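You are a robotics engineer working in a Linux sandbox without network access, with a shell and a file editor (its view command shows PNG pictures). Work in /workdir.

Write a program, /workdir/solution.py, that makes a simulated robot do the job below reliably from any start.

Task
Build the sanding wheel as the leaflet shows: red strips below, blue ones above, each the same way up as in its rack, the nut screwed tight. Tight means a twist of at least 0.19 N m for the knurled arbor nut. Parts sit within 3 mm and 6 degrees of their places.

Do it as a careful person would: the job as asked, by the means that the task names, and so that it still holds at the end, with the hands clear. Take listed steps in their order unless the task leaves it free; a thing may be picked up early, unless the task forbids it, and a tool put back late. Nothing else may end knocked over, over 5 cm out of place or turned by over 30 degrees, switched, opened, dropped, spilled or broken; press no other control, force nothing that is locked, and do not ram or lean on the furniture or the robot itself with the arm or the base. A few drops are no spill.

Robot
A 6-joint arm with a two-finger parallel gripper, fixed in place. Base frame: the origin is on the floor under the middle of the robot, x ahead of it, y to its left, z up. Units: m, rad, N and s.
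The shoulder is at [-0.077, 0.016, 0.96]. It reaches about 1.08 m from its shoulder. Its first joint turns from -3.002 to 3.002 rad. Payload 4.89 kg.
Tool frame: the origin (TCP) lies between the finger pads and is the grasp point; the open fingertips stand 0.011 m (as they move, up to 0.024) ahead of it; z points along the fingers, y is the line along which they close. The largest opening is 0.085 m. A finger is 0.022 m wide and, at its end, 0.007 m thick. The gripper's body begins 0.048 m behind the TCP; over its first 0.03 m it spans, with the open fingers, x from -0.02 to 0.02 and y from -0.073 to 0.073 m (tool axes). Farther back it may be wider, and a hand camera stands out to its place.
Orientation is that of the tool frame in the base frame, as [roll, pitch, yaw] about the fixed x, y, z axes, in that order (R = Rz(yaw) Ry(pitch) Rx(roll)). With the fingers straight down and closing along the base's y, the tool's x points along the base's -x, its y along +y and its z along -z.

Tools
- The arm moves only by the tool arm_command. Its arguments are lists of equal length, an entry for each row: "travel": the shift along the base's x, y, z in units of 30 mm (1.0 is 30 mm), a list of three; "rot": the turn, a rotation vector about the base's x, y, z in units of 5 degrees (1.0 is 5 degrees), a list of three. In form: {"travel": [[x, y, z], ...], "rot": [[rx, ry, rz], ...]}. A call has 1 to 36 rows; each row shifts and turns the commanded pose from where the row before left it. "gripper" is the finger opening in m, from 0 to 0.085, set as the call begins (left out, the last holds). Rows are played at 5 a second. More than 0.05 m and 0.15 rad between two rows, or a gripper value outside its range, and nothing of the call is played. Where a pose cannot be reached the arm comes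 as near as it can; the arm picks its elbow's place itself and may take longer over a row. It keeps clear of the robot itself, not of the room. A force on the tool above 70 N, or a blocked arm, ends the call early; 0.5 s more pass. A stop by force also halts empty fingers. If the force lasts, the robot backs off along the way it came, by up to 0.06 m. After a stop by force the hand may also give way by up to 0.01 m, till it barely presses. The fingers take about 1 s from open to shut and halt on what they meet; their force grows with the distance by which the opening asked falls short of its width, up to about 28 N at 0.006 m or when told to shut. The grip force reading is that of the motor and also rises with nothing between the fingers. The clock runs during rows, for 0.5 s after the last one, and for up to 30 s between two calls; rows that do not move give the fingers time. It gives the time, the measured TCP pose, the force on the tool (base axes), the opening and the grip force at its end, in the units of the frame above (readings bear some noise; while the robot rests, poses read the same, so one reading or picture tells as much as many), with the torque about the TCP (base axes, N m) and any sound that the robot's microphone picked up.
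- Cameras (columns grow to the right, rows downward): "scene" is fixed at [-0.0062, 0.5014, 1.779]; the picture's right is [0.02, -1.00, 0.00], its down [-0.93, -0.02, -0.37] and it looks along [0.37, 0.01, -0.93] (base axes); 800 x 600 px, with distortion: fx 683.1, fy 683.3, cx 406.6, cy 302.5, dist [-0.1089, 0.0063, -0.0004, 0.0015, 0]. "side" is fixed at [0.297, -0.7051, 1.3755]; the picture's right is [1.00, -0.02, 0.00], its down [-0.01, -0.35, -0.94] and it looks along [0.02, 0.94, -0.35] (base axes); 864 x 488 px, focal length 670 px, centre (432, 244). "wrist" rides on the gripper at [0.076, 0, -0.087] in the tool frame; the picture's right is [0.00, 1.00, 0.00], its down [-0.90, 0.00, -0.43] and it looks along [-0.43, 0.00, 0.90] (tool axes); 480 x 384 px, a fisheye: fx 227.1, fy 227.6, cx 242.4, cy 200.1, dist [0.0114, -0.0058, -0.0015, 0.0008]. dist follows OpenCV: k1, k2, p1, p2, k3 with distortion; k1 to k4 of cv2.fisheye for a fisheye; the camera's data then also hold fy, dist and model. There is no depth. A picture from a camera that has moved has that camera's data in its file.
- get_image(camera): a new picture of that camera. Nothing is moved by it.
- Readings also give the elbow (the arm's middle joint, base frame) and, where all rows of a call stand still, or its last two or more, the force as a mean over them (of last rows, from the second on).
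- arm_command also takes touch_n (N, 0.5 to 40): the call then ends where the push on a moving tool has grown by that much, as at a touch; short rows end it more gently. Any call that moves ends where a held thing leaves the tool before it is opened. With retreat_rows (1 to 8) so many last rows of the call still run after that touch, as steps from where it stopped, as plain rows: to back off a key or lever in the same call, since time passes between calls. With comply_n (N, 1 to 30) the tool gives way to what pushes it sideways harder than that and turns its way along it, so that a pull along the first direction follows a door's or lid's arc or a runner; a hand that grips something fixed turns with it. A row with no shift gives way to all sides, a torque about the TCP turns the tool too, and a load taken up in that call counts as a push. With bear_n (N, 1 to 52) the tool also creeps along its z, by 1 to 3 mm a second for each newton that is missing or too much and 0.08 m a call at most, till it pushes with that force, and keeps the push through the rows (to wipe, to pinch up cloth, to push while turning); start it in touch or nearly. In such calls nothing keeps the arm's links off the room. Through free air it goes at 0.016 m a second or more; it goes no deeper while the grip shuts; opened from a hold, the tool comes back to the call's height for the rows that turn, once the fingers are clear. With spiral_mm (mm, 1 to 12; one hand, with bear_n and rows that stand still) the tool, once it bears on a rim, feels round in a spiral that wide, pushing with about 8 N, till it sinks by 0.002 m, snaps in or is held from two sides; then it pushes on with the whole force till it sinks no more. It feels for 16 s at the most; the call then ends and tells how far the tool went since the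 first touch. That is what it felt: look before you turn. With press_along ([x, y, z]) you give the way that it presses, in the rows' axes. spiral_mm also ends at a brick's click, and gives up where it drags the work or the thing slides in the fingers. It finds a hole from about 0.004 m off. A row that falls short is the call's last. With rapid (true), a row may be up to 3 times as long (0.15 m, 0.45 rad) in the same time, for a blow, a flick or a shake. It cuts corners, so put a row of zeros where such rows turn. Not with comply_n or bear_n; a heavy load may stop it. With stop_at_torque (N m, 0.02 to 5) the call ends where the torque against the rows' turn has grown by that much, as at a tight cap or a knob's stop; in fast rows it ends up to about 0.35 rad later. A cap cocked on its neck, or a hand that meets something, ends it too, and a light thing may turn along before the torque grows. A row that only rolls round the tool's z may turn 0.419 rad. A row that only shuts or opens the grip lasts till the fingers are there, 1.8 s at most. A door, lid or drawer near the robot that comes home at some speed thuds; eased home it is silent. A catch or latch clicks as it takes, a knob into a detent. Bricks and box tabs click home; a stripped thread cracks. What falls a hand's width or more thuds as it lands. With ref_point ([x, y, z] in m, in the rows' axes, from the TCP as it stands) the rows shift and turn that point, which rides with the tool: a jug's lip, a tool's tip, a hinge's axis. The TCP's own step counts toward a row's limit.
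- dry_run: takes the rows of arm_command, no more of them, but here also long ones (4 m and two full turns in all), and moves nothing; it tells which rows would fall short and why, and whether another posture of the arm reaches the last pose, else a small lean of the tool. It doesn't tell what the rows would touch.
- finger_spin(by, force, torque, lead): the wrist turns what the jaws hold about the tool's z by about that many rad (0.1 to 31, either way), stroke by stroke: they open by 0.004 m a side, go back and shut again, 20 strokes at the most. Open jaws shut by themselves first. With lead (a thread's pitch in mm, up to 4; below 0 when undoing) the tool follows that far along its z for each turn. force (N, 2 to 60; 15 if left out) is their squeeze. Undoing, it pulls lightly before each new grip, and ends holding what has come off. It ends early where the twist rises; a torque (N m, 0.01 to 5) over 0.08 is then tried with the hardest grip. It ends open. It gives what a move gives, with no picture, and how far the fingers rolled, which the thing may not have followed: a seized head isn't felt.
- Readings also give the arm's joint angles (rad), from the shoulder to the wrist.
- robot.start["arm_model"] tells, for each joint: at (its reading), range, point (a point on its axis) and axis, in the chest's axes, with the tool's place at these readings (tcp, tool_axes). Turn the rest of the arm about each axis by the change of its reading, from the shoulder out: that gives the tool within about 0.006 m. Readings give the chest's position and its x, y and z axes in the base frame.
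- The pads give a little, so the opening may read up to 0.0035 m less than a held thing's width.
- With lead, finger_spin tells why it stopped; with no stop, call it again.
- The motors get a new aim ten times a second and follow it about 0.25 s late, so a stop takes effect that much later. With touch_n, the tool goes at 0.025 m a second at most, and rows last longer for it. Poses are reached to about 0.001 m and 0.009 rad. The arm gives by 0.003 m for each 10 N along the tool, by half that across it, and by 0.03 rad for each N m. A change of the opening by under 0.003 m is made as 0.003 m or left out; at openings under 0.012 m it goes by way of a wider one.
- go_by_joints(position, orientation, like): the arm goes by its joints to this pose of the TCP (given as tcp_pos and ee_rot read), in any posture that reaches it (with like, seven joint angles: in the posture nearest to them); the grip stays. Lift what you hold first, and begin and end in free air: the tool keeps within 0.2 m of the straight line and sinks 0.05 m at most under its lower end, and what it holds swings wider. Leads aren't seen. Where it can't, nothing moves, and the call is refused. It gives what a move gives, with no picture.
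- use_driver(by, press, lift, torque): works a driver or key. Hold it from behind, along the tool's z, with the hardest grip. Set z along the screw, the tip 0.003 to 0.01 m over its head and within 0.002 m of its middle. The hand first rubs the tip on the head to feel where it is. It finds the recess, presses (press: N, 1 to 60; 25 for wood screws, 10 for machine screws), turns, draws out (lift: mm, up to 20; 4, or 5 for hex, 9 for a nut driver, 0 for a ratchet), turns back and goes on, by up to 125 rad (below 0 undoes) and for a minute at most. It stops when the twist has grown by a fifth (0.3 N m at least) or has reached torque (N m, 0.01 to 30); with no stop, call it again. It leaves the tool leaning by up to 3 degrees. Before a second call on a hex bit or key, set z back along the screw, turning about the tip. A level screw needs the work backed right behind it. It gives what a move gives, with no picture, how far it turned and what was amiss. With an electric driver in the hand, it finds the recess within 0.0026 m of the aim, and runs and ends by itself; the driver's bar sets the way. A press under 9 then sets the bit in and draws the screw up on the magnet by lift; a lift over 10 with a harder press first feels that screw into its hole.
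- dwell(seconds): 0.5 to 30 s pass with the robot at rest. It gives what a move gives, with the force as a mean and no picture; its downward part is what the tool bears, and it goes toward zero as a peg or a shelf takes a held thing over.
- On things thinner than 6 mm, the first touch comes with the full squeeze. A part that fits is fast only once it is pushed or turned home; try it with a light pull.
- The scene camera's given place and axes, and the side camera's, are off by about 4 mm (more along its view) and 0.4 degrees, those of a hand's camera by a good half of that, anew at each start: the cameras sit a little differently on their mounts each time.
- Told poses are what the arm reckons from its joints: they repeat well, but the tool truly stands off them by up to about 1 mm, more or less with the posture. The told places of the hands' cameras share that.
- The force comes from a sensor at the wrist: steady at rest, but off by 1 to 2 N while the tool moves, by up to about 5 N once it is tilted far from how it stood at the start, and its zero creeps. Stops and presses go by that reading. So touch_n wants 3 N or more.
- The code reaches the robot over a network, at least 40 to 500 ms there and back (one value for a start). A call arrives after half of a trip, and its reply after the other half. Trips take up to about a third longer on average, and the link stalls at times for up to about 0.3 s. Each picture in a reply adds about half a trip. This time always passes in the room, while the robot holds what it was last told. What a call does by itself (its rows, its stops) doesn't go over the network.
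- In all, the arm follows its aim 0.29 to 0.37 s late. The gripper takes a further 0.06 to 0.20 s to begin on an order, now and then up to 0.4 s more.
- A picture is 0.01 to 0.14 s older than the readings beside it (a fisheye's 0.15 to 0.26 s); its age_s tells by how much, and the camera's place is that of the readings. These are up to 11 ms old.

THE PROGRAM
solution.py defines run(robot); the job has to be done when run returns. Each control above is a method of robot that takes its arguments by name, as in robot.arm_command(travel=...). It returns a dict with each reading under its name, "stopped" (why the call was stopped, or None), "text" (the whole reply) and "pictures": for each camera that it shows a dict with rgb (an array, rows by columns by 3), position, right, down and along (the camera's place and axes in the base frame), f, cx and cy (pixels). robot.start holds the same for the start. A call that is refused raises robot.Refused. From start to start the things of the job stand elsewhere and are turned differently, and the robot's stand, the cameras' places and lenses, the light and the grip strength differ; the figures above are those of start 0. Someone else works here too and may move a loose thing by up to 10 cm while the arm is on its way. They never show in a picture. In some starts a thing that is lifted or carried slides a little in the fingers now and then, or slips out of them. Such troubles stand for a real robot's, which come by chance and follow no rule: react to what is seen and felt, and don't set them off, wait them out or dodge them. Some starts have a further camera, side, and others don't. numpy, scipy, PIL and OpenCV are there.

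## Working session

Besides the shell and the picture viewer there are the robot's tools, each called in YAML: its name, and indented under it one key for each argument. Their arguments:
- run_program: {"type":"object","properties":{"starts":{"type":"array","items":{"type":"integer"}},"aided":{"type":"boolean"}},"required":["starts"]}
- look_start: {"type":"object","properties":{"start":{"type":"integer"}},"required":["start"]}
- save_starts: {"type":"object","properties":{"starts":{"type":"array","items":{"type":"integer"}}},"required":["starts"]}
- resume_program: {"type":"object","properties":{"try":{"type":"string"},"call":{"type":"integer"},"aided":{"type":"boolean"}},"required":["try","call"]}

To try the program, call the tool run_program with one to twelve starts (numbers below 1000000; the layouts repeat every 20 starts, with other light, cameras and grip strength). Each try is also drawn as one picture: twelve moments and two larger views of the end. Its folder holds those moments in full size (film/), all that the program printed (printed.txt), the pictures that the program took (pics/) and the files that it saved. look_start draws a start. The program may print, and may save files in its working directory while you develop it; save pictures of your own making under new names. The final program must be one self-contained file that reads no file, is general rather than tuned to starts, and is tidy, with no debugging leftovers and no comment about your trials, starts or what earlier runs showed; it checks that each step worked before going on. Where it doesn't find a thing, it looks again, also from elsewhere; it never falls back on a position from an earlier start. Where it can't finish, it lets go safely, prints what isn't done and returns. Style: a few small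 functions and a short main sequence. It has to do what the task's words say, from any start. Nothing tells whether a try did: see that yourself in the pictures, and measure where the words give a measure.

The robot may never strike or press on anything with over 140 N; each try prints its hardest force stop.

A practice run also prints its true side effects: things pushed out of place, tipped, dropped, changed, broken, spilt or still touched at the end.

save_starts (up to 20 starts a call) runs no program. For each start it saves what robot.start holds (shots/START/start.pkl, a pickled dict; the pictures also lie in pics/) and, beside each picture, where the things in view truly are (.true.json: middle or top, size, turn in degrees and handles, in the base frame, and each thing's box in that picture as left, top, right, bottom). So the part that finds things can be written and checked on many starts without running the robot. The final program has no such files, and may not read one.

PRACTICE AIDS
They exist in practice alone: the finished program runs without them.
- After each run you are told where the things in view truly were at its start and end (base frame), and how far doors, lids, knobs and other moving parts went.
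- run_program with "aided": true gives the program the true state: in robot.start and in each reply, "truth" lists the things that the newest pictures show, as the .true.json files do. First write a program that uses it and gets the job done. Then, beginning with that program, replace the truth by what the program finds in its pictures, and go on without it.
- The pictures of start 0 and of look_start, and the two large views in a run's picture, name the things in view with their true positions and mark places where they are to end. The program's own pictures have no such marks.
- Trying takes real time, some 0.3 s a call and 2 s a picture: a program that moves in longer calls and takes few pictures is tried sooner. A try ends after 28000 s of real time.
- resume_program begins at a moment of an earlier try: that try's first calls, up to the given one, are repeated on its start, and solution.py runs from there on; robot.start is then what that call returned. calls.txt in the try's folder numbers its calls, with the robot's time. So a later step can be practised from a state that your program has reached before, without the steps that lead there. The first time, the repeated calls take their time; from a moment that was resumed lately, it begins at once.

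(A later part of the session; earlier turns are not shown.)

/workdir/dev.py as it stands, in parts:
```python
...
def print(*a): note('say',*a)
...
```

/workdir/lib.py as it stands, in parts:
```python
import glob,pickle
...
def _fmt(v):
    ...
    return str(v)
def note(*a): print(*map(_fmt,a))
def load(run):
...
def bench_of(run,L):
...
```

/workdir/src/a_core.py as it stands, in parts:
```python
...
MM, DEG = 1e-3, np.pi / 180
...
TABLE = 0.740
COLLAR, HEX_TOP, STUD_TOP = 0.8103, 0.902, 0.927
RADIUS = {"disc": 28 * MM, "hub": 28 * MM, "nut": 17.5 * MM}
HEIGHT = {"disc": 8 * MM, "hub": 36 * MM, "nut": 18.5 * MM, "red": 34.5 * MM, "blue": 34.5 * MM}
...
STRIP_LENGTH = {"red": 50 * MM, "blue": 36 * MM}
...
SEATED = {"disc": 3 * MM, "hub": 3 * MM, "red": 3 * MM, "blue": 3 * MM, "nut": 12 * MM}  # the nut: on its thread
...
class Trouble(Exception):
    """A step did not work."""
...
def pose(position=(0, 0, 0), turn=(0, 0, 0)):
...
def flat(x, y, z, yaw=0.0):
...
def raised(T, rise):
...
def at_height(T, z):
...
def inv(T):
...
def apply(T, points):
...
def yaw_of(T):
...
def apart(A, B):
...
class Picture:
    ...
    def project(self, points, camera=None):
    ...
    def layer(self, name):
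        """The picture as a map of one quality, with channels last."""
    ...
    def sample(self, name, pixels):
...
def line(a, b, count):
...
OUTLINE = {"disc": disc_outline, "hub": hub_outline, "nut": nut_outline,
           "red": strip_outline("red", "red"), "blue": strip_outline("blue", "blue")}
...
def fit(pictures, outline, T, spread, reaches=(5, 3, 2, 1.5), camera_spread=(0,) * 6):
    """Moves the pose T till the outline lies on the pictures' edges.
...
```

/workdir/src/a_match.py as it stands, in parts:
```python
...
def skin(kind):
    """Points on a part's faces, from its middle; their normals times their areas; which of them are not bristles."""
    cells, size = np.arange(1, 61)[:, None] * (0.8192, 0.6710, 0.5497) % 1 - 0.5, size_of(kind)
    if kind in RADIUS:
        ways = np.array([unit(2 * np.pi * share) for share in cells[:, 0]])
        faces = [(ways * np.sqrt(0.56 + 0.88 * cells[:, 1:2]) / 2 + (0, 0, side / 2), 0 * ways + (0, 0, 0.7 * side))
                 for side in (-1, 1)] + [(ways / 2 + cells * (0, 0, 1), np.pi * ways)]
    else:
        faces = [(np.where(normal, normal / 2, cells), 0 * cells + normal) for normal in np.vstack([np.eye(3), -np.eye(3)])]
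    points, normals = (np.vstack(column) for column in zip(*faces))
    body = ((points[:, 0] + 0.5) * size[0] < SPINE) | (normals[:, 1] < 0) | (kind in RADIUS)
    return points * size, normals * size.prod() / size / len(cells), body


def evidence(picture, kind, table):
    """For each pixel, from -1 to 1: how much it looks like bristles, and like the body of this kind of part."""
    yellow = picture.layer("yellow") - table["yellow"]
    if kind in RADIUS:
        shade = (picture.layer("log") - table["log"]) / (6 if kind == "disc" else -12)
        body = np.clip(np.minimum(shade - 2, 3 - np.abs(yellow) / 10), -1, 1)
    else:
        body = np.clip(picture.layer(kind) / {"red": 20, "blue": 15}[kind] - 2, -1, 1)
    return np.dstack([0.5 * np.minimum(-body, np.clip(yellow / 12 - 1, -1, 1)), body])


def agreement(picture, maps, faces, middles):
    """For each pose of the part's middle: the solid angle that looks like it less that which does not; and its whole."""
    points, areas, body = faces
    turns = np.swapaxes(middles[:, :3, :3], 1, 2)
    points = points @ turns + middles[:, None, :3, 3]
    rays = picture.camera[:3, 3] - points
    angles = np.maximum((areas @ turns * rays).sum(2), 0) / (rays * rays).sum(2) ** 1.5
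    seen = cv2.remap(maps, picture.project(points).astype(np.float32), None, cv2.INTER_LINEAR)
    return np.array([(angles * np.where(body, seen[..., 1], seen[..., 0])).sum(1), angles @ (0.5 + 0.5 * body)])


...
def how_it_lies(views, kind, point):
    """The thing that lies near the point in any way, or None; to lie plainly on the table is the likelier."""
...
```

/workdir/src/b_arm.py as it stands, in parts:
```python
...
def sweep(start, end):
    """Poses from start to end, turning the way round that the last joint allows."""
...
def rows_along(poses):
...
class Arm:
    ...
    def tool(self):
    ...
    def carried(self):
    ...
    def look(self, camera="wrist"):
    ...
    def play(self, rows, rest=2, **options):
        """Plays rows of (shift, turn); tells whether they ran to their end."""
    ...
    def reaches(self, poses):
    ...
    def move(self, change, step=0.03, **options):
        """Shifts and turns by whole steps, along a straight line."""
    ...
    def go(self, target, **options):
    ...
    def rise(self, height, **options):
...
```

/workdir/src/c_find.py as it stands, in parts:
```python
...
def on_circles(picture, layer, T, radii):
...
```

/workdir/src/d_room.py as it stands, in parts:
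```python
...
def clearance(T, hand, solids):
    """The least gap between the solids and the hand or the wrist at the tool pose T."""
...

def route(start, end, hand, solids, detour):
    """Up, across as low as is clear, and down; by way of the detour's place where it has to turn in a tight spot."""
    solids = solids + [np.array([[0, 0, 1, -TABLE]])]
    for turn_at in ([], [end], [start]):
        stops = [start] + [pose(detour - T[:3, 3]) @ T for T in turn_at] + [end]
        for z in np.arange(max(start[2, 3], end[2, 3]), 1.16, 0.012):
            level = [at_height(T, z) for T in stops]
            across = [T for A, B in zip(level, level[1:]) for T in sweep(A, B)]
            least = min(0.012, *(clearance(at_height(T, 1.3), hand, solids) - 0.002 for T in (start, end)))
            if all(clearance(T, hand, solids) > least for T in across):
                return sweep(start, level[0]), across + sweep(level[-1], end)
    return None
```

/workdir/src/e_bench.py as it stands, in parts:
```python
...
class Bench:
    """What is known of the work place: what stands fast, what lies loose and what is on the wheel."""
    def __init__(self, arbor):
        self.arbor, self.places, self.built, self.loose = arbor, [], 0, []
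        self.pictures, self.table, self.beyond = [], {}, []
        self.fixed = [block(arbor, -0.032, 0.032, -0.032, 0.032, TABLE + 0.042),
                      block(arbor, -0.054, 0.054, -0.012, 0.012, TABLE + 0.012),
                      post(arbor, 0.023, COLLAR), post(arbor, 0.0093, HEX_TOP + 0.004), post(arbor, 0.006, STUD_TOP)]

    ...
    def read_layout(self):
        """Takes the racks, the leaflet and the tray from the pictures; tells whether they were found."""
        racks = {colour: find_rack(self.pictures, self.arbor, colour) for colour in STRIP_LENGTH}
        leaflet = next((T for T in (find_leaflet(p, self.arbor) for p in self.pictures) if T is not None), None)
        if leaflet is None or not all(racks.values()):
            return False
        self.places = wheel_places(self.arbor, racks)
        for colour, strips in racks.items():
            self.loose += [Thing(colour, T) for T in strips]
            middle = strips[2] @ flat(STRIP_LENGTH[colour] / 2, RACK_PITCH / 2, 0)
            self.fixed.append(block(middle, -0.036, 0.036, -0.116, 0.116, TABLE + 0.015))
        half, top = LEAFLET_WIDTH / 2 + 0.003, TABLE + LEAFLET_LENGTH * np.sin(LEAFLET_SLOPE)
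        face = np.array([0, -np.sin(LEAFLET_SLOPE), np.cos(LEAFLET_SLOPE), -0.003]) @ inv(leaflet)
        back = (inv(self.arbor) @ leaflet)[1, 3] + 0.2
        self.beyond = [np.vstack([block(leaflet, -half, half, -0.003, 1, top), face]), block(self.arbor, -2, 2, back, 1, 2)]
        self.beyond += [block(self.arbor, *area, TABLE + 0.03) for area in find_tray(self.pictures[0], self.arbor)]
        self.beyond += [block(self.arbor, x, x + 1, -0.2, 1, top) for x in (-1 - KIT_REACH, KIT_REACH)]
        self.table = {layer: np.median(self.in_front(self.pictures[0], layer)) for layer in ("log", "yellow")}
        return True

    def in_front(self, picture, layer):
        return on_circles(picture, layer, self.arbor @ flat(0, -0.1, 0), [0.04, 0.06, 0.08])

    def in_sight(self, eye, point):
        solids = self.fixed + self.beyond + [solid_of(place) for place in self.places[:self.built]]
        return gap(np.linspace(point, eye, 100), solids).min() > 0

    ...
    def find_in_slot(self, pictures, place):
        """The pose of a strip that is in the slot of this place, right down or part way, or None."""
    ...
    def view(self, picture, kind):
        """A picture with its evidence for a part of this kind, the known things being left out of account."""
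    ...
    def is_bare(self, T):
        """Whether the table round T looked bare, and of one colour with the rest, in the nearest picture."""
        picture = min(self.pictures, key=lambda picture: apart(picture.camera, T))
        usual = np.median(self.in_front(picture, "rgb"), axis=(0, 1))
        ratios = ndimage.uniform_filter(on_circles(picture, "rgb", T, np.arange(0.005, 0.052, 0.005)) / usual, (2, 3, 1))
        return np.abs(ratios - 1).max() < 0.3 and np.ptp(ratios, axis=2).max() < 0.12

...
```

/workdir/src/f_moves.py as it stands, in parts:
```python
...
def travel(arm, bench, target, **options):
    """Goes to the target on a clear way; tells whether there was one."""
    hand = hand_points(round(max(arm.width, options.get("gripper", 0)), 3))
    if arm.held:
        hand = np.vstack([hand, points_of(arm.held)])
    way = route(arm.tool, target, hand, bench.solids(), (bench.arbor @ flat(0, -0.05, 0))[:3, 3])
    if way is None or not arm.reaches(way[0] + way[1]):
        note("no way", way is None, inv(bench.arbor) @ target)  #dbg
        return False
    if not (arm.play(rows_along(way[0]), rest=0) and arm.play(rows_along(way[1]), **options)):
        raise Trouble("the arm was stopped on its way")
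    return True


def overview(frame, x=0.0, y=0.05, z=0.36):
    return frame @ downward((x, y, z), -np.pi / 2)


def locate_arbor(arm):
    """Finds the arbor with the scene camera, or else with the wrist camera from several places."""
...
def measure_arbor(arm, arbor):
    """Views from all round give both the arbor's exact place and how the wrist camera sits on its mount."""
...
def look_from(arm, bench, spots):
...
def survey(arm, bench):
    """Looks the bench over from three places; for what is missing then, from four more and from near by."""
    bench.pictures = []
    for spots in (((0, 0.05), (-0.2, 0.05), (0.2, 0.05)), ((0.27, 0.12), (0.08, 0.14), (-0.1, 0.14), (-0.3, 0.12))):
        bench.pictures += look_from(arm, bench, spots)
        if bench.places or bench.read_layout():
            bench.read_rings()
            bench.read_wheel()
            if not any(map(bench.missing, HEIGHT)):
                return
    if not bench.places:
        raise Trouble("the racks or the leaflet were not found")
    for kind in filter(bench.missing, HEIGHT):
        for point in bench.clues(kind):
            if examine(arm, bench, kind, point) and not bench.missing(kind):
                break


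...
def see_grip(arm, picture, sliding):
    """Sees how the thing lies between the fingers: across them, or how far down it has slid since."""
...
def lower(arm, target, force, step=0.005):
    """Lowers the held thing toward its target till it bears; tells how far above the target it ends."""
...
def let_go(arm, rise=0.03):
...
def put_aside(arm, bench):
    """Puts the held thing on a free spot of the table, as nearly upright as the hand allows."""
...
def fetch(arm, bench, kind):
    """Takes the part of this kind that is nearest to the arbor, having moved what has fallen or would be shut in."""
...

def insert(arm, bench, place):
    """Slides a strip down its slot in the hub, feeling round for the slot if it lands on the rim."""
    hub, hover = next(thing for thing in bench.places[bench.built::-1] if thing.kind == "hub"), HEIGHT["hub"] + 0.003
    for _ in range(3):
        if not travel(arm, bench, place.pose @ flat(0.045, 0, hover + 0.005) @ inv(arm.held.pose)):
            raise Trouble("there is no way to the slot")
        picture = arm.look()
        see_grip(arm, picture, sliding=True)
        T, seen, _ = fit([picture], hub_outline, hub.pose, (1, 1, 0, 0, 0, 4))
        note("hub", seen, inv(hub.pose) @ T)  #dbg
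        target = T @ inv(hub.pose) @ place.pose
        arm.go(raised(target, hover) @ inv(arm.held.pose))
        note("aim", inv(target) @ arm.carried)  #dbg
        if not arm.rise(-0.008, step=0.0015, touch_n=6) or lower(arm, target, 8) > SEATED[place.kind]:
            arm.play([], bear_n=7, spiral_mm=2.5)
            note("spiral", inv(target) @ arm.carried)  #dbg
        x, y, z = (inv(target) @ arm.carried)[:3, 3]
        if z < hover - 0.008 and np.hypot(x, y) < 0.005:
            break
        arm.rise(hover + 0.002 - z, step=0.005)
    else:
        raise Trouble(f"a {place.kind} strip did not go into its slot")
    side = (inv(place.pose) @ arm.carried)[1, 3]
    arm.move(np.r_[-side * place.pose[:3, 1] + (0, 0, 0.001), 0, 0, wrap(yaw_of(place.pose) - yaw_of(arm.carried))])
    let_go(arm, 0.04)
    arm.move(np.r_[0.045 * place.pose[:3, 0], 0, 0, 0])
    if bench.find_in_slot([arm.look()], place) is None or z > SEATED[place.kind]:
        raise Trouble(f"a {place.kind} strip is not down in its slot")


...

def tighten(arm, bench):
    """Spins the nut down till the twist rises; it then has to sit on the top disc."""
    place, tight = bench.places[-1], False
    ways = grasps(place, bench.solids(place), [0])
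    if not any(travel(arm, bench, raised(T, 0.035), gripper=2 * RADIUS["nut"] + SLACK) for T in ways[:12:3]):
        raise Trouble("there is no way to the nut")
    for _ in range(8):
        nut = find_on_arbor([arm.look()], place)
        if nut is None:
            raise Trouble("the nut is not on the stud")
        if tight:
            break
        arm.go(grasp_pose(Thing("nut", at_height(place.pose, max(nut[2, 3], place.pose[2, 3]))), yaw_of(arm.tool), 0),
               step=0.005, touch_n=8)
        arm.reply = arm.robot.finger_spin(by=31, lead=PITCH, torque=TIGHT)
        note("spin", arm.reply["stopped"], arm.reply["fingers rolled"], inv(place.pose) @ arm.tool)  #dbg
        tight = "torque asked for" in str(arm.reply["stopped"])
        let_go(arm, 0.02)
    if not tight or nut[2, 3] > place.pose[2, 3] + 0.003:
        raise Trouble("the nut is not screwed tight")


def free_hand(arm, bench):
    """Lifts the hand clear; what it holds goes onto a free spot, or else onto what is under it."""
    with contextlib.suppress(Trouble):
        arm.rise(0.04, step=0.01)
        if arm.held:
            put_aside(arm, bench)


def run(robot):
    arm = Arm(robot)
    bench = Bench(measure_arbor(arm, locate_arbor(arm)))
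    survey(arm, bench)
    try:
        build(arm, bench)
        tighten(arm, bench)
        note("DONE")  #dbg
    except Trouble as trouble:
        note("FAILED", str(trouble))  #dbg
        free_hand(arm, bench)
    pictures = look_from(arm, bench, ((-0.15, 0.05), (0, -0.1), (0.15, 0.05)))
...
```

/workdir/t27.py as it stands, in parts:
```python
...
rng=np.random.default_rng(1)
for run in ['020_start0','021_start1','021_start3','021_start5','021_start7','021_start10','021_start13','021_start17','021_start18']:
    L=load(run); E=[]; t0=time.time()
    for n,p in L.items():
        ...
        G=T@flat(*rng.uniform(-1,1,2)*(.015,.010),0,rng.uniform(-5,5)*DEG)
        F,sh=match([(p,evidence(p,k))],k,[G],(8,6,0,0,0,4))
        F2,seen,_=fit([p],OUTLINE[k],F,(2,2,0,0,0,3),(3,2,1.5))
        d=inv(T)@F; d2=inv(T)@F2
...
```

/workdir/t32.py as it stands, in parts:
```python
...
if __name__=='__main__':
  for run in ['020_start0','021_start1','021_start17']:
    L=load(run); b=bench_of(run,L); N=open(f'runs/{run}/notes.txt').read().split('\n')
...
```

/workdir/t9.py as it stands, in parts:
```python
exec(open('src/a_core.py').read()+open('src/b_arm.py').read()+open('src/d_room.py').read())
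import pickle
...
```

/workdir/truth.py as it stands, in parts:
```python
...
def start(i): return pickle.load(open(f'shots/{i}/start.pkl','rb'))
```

resume_program:
  try: "022_start10"
  call: 80
  aided: true

```text
start 10: the program ran to its end; ended at 130 s after 3 calls; force stops 0; side effects: none; picture: runs/023_start10/film.png
truly, at the start (base frame, m): flange disc middle [0.356, 0.537, 0.744], turned 100.0 degrees; flange disc middle [0.276, 0.628, 0.744], turned -40.0 degrees; flange disc middle [0.48, 0.506, 0.744], turned 57.0 degrees; slotted hub middle [0.601, 0.582, 0.758], turned 133.0 degrees; long sanding strip middle [0.335, 0.735, 0.763], turned 57.0 degrees; long sanding strip middle [0.367, 0.715, 0.763], turned 57.0 degrees; long sanding strip middle [0.399, 0.694, 0.763], turned 57.0 degrees; long sanding strip middle [0.431, 0.674, 0.763], turned 57.0 degrees; long sanding strip middle [0.463, 0.653, 0.763], turned 57.0 degrees; long sanding strip middle [0.495, 0.633, 0.763], turned 57.0 degrees; slotted hub middle [0.602, 0.443, 0.758], turned 143.0 degrees; short sanding strip middle [0.661, 0.518, 0.763], turned 46.0 degrees; short sanding strip middle [0.689, 0.491, 0.763], turned 46.0 degrees; short sanding strip middle [0.717, 0.465, 0.763], turned 46.0 degrees; short sanding strip middle [0.744, 0.439, 0.763], turned 46.0 degrees; short sanding strip middle [0.772, 0.413, 0.763], turned 46.0 degrees
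truly, at the end (base frame, m): flange disc middle [0.356, 0.537, 0.744], turned 100.0 degrees; flange disc middle [0.276, 0.628, 0.744], turned -40.0 degrees; flange disc middle [0.552, 0.538, 0.814], turned -107.0 degrees; slotted hub middle [0.501, 0.403, 0.758], turned 77.0 degrees; long sanding strip middle [0.335, 0.735, 0.763], turned 57.0 degrees; long sanding strip middle [0.367, 0.715, 0.763], turned 57.0 degrees; long sanding strip middle [0.399, 0.694, 0.763], turned 57.0 degrees; long sanding strip middle [0.431, 0.674, 0.763], turned 57.0 degrees; long sanding strip middle [0.463, 0.653, 0.763], turned 57.0 degrees; long sanding strip middle [0.495, 0.633, 0.763], turned 57.0 degrees; slotted hub middle [0.887, 0.343, 0.768], turned 7.0 degrees; short sanding strip middle [0.662, 0.518, 0.763], turned 47.0 degrees; short sanding strip middle [0.69, 0.492, 0.763], turned 47.0 degrees; short sanding strip middle [0.718, 0.466, 0.763], turned 47.0 degrees; short sanding strip middle [0.745, 0.44, 0.763], turned 47.0 degrees; short sanding strip middle [0.773, 0.414, 0.763], turned 47.0 degrees
[105.5 -27.1 291.8 | -180.0 -35.1 -119.1] [0.457, 1.026, 0.0, 0.271, 0.691, 1.47, 0.147]
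up 11 would fall short: row 1, 2 (row 1: joint 3 at its end (1 is at the shoulder); short by 0.012 m and 0.0 rad; another posture of the arm reaches the last pose)
low 11 every row is in reach
diag 8 every row is in reach
```

```bash
cd /workdir && python3 - <<'E'
def sub(f,a,b,new):
    s=open(f).read(); i=s.index(a); j=s.index(b,i) if b else len(s); open(f,'w').write(s[:i]+new+s[j:])
def rep(f,a,b):
    s=open(f).read(); assert a in s,a; open(f,'w').write(s.replace(a,b))
sub('src/a_match.py','def evidence(','def agreement(','''def evidence(picture, kind, table):
    """For each pixel, from -1 to 1: how much it looks like bristles, and like the body of this kind of part."""
    r, g, b = np.moveaxis(np.log(cv2.GaussianBlur(picture.rgb, (0, 0), 0.6) / table + 0.05), -1, 0)
    bristles = np.min([g - b - 0.15, 0.43 * (g - b) - r + g, r - g + 0.12, 0.2 - g], axis=0) / 0.05
    if kind in RADIUS:
        body = np.minimum(g / 0.1 - 2.5 if kind == "disc" else -g / 0.2 - 2, 3 - np.abs(r - b) / 0.08)
    else:
        body = picture.layer(kind)[..., 0] / {"red": 20, "blue": 15}[kind] - 2
    return np.clip(np.dstack([bristles, body]), -1, 1).astype(np.float32)


''')
rep('src/a_match.py','angles @ (0.5 + 0.5 * body)])','angles.sum(1)])')
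rep('src/e_bench.py','''{layer: np.median(self.in_front(self.pictures[0], layer)) for layer in ("log", "yellow")}''','self.table_colour(self.pictures[0])')
sub('src/e_bench.py','    def in_front(','    def in_sight','''    def table_colour(self, picture):
        return np.median(on_circles(picture, "rgb", self.arbor @ flat(0, -0.1, 0), [0.04, 0.06, 0.08]), axis=(0, 1))

''')
rep('src/e_bench.py','''        usual = np.median(self.in_front(picture, "rgb"), axis=(0, 1))
        ratios = ndimage.uniform_filter(on_circles(picture, "rgb", T, np.arange(0.005, 0.052, 0.005)) / usual, (2, 3, 1))
''','''        ratios = on_circles(picture, "rgb", T, np.arange(0.005, 0.052, 0.005)) / self.table_colour(picture)
        ratios = ndimage.uniform_filter(ratios, (2, 3, 1))
''')
rep('src/e_bench.py','self.beyond = [], {}, []','self.beyond = [], None, []')
sub('src/d_room.py','def route(',None,'''def routes(start, end, hand, solids, detour):
    """Ways that go up or down, across as low as is clear, and to the end; some turn the hand at the detour's place."""
    solids = solids + [np.array([[0, 0, 1, -TABLE]])]
    least = min(0.012, *(clearance(at_height(T, 1.3), hand, solids) - 0.002 for T in (start, end)))
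    for turn_at, lowest in itertools.product(([], [end], [start]), (max, min)):
        stops = [start] + [pose(detour - T[:3, 3]) @ T for T in turn_at] + [end]
        for z in np.arange(lowest(start[2, 3], end[2, 3]), 1.16, 0.012):
            level = [at_height(T, z) for T in stops]
            across = [T for A, B in zip(level, level[1:]) for T in sweep(A, B)]
            if all(clearance(T, hand, solids) > least for T in across):
                yield sweep(start, level[0]), across + sweep(level[-1], end)
                break
''')
sub('src/f_moves.py','    way = route(','def overview','''    for first, rest in routes(arm.tool, target, hand, bench.solids(), (bench.arbor @ flat(0, -0.05, 0))[:3, 3]):
        if arm.reaches(first + rest):
            if not (arm.play(rows_along(first), rest=0) and arm.play(rows_along(rest), **options)):
                raise Trouble("the arm was stopped on its way")
            return True
    note("no way", inv(bench.arbor) @ target)  #dbg
    return False


''')
rep('src/f_moves.py','''        if bench.places or bench.read_layout():''','''        if bench.pictures and (bench.places or bench.read_layout()):''')
rep('src/f_moves.py','''    if not bench.places:
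        raise Trouble("the racks or the leaflet were not found")''','''    if not (bench.places and bench.pictures):
        raise Trouble("the racks or the leaflet were not found")''')
sub('src/f_moves.py','def insert(','def tighten(','''def see_hub(picture, hub):
    T, seen, _ = fit([picture], hub_outline, hub.pose, (1, 1, 0, 0, 0, 4))
    note("hub", seen, inv(hub.pose) @ T)  #dbg
    return T if seen > 0.35 else hub.pose


def enter_slot(arm, bench, hub, place):
    """Lowers the strip into its slot, feeling round if it lands on the rim; tells whether it went in."""
    hover = HEIGHT["hub"] + 0.003
    if not travel(arm, bench, place.pose @ flat(0.045, 0, hover + 0.005) @ inv(arm.held.pose)):
        raise Trouble("there is no way to the slot")
    picture = arm.look()
    see_grip(arm, picture, sliding=True)
    target = see_hub(picture, hub) @ inv(hub.pose) @ place.pose
    arm.go(raised(target, hover) @ inv(arm.held.pose))
    note("aim", inv(target) @ arm.carried)  #dbg
    if not arm.rise(-0.008, step=0.0015, touch_n=6) or lower(arm, target, 8) > SEATED[place.kind]:
        arm.play([], bear_n=7, spiral_mm=2.5)
        note("spiral", inv(target) @ arm.carried)  #dbg
    x, y, z = (inv(target) @ arm.carried)[:3, 3]
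    entered = z < hover - 0.008 and np.hypot(x, y) < 0.005
    arm.rise(0.001 if entered else hover + 0.002 - z, step=0.005)
    return entered


def insert(arm, bench, place):
    """Puts a strip into its slot and turns the hub by it to the middle of its play."""
    hub = next(thing for thing in bench.places[bench.built::-1] if thing.kind == "hub")
    if not any(enter_slot(arm, bench, hub, place) for _ in range(3)):
        raise Trouble(f"a {place.kind} strip did not go into its slot")
    down = arm.carried[2, 3] < place.pose[2, 3] + 0.001 + SEATED[place.kind]
    for _ in range(3):
        angle = yaw_of(inv(hub.pose) @ see_hub(arm.look(), hub))
        if abs(angle) < 1.8 * DEG:
            break
        arm.go(hub.pose @ flat(0, 0, 0, -0.8 * angle) @ inv(hub.pose) @ arm.tool)
    let_go(arm, 0.04)
    arm.move(np.r_[0.045 * place.pose[:3, 0], 0, 0, 0])
    if bench.find_in_slot([arm.look()], place) is None or not down:
        raise Trouble(f"a {place.kind} strip is not down in its slot")


def build(arm, bench):
    """Fits the parts in their order; after a mishap it puts down what it holds and looks the bench over again."""
    mishaps, in_doubt = collections.Counter(), True
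    while in_doubt or bench.built < len(bench.places):
        try:
            if in_doubt:
                free_hand(arm, bench)
                survey(arm, bench)
                in_doubt = False
                continue
            place = bench.places[bench.built]
            note("STEP", bench.built, place.kind)  #dbg
            fetch(arm, bench, place.kind)
            (slide_on if place.kind in RADIUS else insert)(arm, bench, place)
            bench.built += 1
        except (Trouble, arm.robot.Refused) as trouble:
            note("TROUBLE", str(trouble))  #dbg
            mishaps[bench.built], in_doubt = mishaps[bench.built] + 1, True
            if mishaps[bench.built] > 7:
                raise


''')
sub('src/f_moves.py','def free_hand(',None,'''def free_hand(arm, bench):
    """Lifts the hand clear and puts what it holds on a free spot."""
    arm.rise(0.04 * (arm.tool[2, 3] < STUD_TOP + 0.05), step=0.01)
    if arm.held:
        put_aside(arm, bench)


def run(robot):
    arm = Arm(robot)
    bench = Bench(measure_arbor(arm, locate_arbor(arm)))
    try:
        build(arm, bench)
        tighten(arm, bench)
        note("DONE")  #dbg
    except Trouble as trouble:
        note("FAILED", str(trouble))  #dbg
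        free_hand(arm, bench)
    look_from(arm, bench, [(0, 0)])
''')
E
./build.sh; cat > t34.py <<'E'
exec(open('lib.py').read())
L=load('022_start1'); b=bench_of('022_start1',L); b.built=10
b.loose=[t for t in b.loose if t.kind=='blue']; b.loose.sort(key=lambda t:apart(t.pose,b.arbor)); print(_fmt(b.loose[1].pose)); b.loose=b.loose[2:]
pt=apply(b.arbor,(.112,.044,.035))
th=how_it_lies([b.view(L[n],'blue') for n in (69,70,71,72)],'blue',pt); print(_fmt(th.pose))
th=how_it_lies([b.view(L[n],'blue') for n in (70,71,72)],'blue',pt); print(_fmt(th.pose))
E
python3 t34.py; python3 t32.py | tail -2
```

```text
1284 solution.py
[654.6 410.5 780.5 | 0.0 0.0 42.4]
lies blue 0.274 [655.1 413.2 777.4 | -0.1 -2.2 46.3] [11, 13, -32, 4, -44, 12, -9, 7, -3, -3, 0, 1]
021_start1 on  0.76 z0.2 | on  0.71 z-0.4 | in  0.41 z-8.0 | in  0.35 z-5.1 | in  0.41 z-8.1 | in  0.20 z-6.6 | in  0.37 z-7.8 | in  0.05 z-5.8 | on  0.89 z-0.7 | on  0.82 z-0.4 | in  0.35 z-5.1 | in  0.26 z-5.3 | in  0.54 z-8.0 | in  0.54 z-6.6 | in  0.56 z-4.5 | in  0.64 z-7.0
021_start17 on  0.74 z-0.6 | on  0.75 z-0.4 | in  0.49 z-7.1 | in  0.42 z-6.9 | in  0.31 z-7.7 | in  0.30 z-4.5 | in  0.46 z-7.8 | in  0.22 z-2.2 | on  0.91 z-0.8 | on  0.81 z0.1 | in  0.53 z-3.6 | in  0.45 z-1.1 | in  0.74 z-6.7 | in  0.57 z-2.2 | in  0.71 z-0.5 | in  0.64 z-5.5 | on  0.98 z-0.9Traceback (most recent call last):
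  File "/workdir/t34.py", line 5, in <module>
    th=how_it_lies([b.view(L[n],'blue') for n in (69,70,71,72)],'blue',pt); print(_fmt(th.pose))
                                                                                       ^^^^^^^
AttributeError: 'NoneType' object has no attribute 'pose'
```

```bash
cd /workdir && cat > t35.py <<'E'
exec(open('lib.py').read())
note=lambda *a:None
rows=[]
for run in ['022_start7','022_start13','022_start1']:
    L=load(run); b=bench_of(run,L); row=[]
    for k in ('red','blue'):
        acc=[]
        for n,p in L.items():
            if p.held or abs(p.tool[2,3]-.8275)>.002 or n+1 not in L or not L[n+1].held or L[n+1].held[0]!=k: continue
            G=L[n+1].tool@L[n+1].held[1]
            T=fit([p],OUTLINE[k],G,(2,2,0,0,0,1),(3,2,1.5))[0]
            x,y=np.meshgrid(np.arange(-4,56,.1),np.arange(-8,8,.1)); P=apply(T,np.stack([x,y,0*x],-1)*MM); uv=p.project(P).astype(np.float32)
            e=cv2.remap(evidence(p,k,b.table),uv,None,cv2.INTER_LINEAR)
            acc.append(np.vstack([p.sample('rgb',uv),np.dstack([(e[...,1]+1)*127,(e[...,0]+1)*127,0*e[...,0]])]))
        im=np.uint8(np.clip(np.mean(acc,0),0,255)) if acc else np.zeros((320,600,3),np.uint8)
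        for o in (0,160): cv2.rectangle(im,(40,40+o),(40+int(STRIP_LENGTH[k]*1e4),120+o),(255,255,255),1); cv2.line(im,(220,40+o),(220,120+o),(255,255,255))
        row.append(im)
    rows.append(np.hstack(row))
cv2.imwrite('v/a.png',np.vstack(rows[:2])[...,::-1])
E
python3 t35.py
```

```text
(no output)
```

View /workdir/v/a.png

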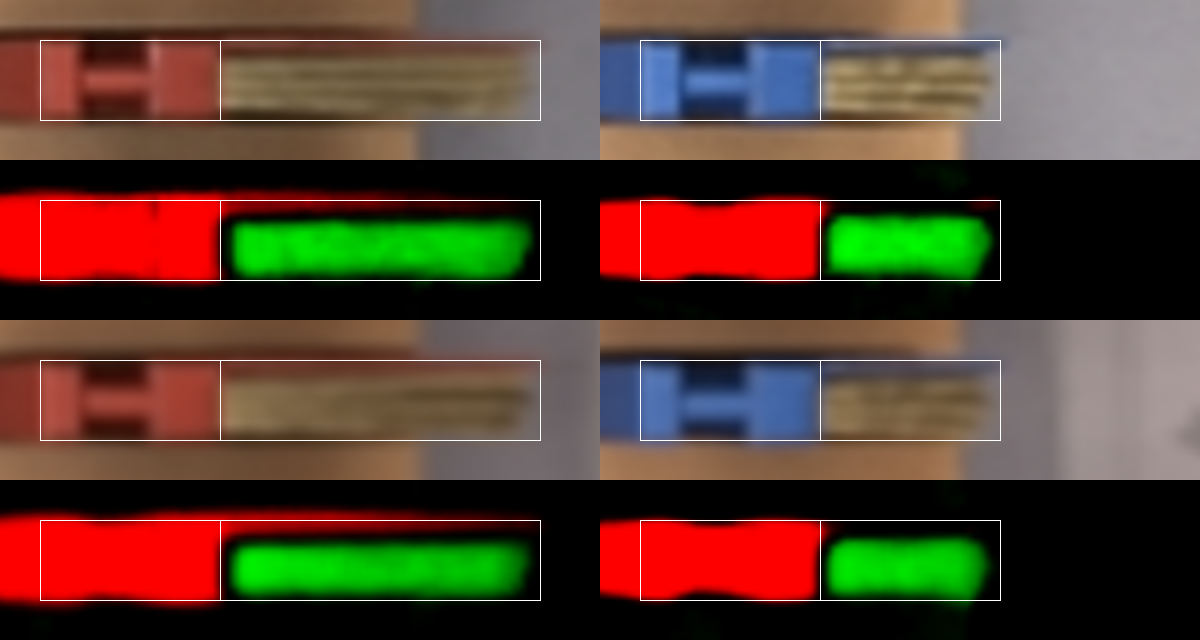

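```bash
cd /workdir && cat > ed.py <<'E'
def sub(f,a,b,new):
    f='/workdir/src/'+f; s=open(f).read(); i=s.index(a); j=s.index(b,i) if b else len(s); open(f,'w').write(s[:i]+new+s[j:])
def rep(f,a,b):
    f='/workdir/src/'+f; s=open(f).read(); assert a in s,a; open(f,'w').write(s.replace(a,b))
E
python3 - <<'E'
exec(open('ed.py').read())
rep('a_match.py','''    return points * size, normals * size.prod() / size / len(cells), body
''','''    plain = body | (points[:, 1] > -0.25)  # the edge of the backing blurs into the bristles
    return (points * size)[plain], (normals * size.prod() / size / len(cells))[plain], body[plain]
''')
rep('a_match.py','np.dstack([bristles, body]), -1, 1)','np.dstack([bristles, body]), -0.6, 1)')
rep('a_match.py','from -1 to 1:','up to 1:')
rep('a_match.py','r - g + 0.12, 0.2 - g], axis=0) / 0.05','r - g + 0.12, 0.25 - g], axis=0) / 0.035')
E
sed -i 's/; print(_fmt(th.pose))//' t34.py; python3 t34.py; python3 t32.py | tail -2; sed -i "s/^    table=.*/    table=bench_of('021_start3',L).table/; /for n in (40,41,44/,+1d" t30.py; python3 t30.py | grep lies; sed -i "s/^    L=load(run); E=\[\]/    L=load(run); b=bench_of(run,L); E=[]/; s/F,sh=match(\[(p,evidence(p,k))\],k,\[G\],(8,6,0,0,0,4))/G=flat(*G[:3,3],yaw_of(T)); F,sh,_=match([(p,evidence(p,k,b.table))],k,[G],(5,5,0,0,0,0))/; s/(2,2,0,0,0,3)/(2,2,0,0,0,1)/; s/'021_start1',//; s/'021_start13',//" t27.py; python3 t27.py | grep -v "^02"
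```

```text
[654.6 410.5 780.5 | 0.0 0.0 42.4]
lies blue 0.441 [654.6 412.8 777.9 | 0.8 -3.9 44.2] [18, 19, -19, 9, -16, 19, 0, 9, 7, 18, 8, 10]
lies blue 0.534 [654.7 412.8 779.3 | 1.9 -1.5 43.6] [14, 14, -15, 13, -11, 3, 3, 4, 7, 6, 6, 8]
021_start1 on  0.76 z0.2 | on  0.71 z-0.4 | in  0.85 z-3.3 | in  0.85 z-1.7 | in  0.83 z0.7 | in  0.66 z-1.3 | in  0.86 z-4.0 | in  0.55 z-6.6 | on  0.89 z-0.7 | on  0.82 z-0.4 | in  0.71 z-2.7 | in  0.59 z-4.0 | in  0.74 z3.2 | in  0.75 z1.6 | in  0.80 z5.4 | in  0.84 z-4.1
021_start17 on  0.74 z-0.6 | on  0.75 z-0.4 | in  0.92 z-2.2 | in  0.86 z-1.8 | in  0.87 z-0.7 | in  0.82 z-3.2 | in  0.89 z-2.6 | in  0.77 z-3.9 | on  0.91 z-0.8 | on  0.81 z0.1 | in  0.70 z2.2 | in  0.61 z3.0 | in  0.81 z0.6 | in  0.66 z7.2 | in  0.76 z7.3 | in  0.78 z4.6 | on  0.98 z-0.9
lies red 0.535 [563.9 460.6 763.8 | -106.7 -16.8 43.0] [51, 94, 23, 37, 90, 93, 52, 94, 74, 90, 54, 91]
lies red 0.398 [446.4 456.3 793.3 | -1.5 -32.9 -172.4] [32, 34, -11, 34, 6, 33, 9, 36, 32, 36, 27, 32]
lies red 0.645 [460.5 360.7 744.0 | 90.0 0.0 36.8] [40, 101, 117, 106, 30, 44, 24, 103, 42, 92, 21, 103]Traceback (most recent call last):
  File "/workdir/t27.py", line 8, in <module>
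    L=load(run); b=bench_of(run,L); E=[]; t0=time.time()
                   ~~~~~~~~^^^^^^^
  File "<string>", line 21, in bench_of
  File "<string>", line 18, in arbor_of
IndexError: list index out of range
```

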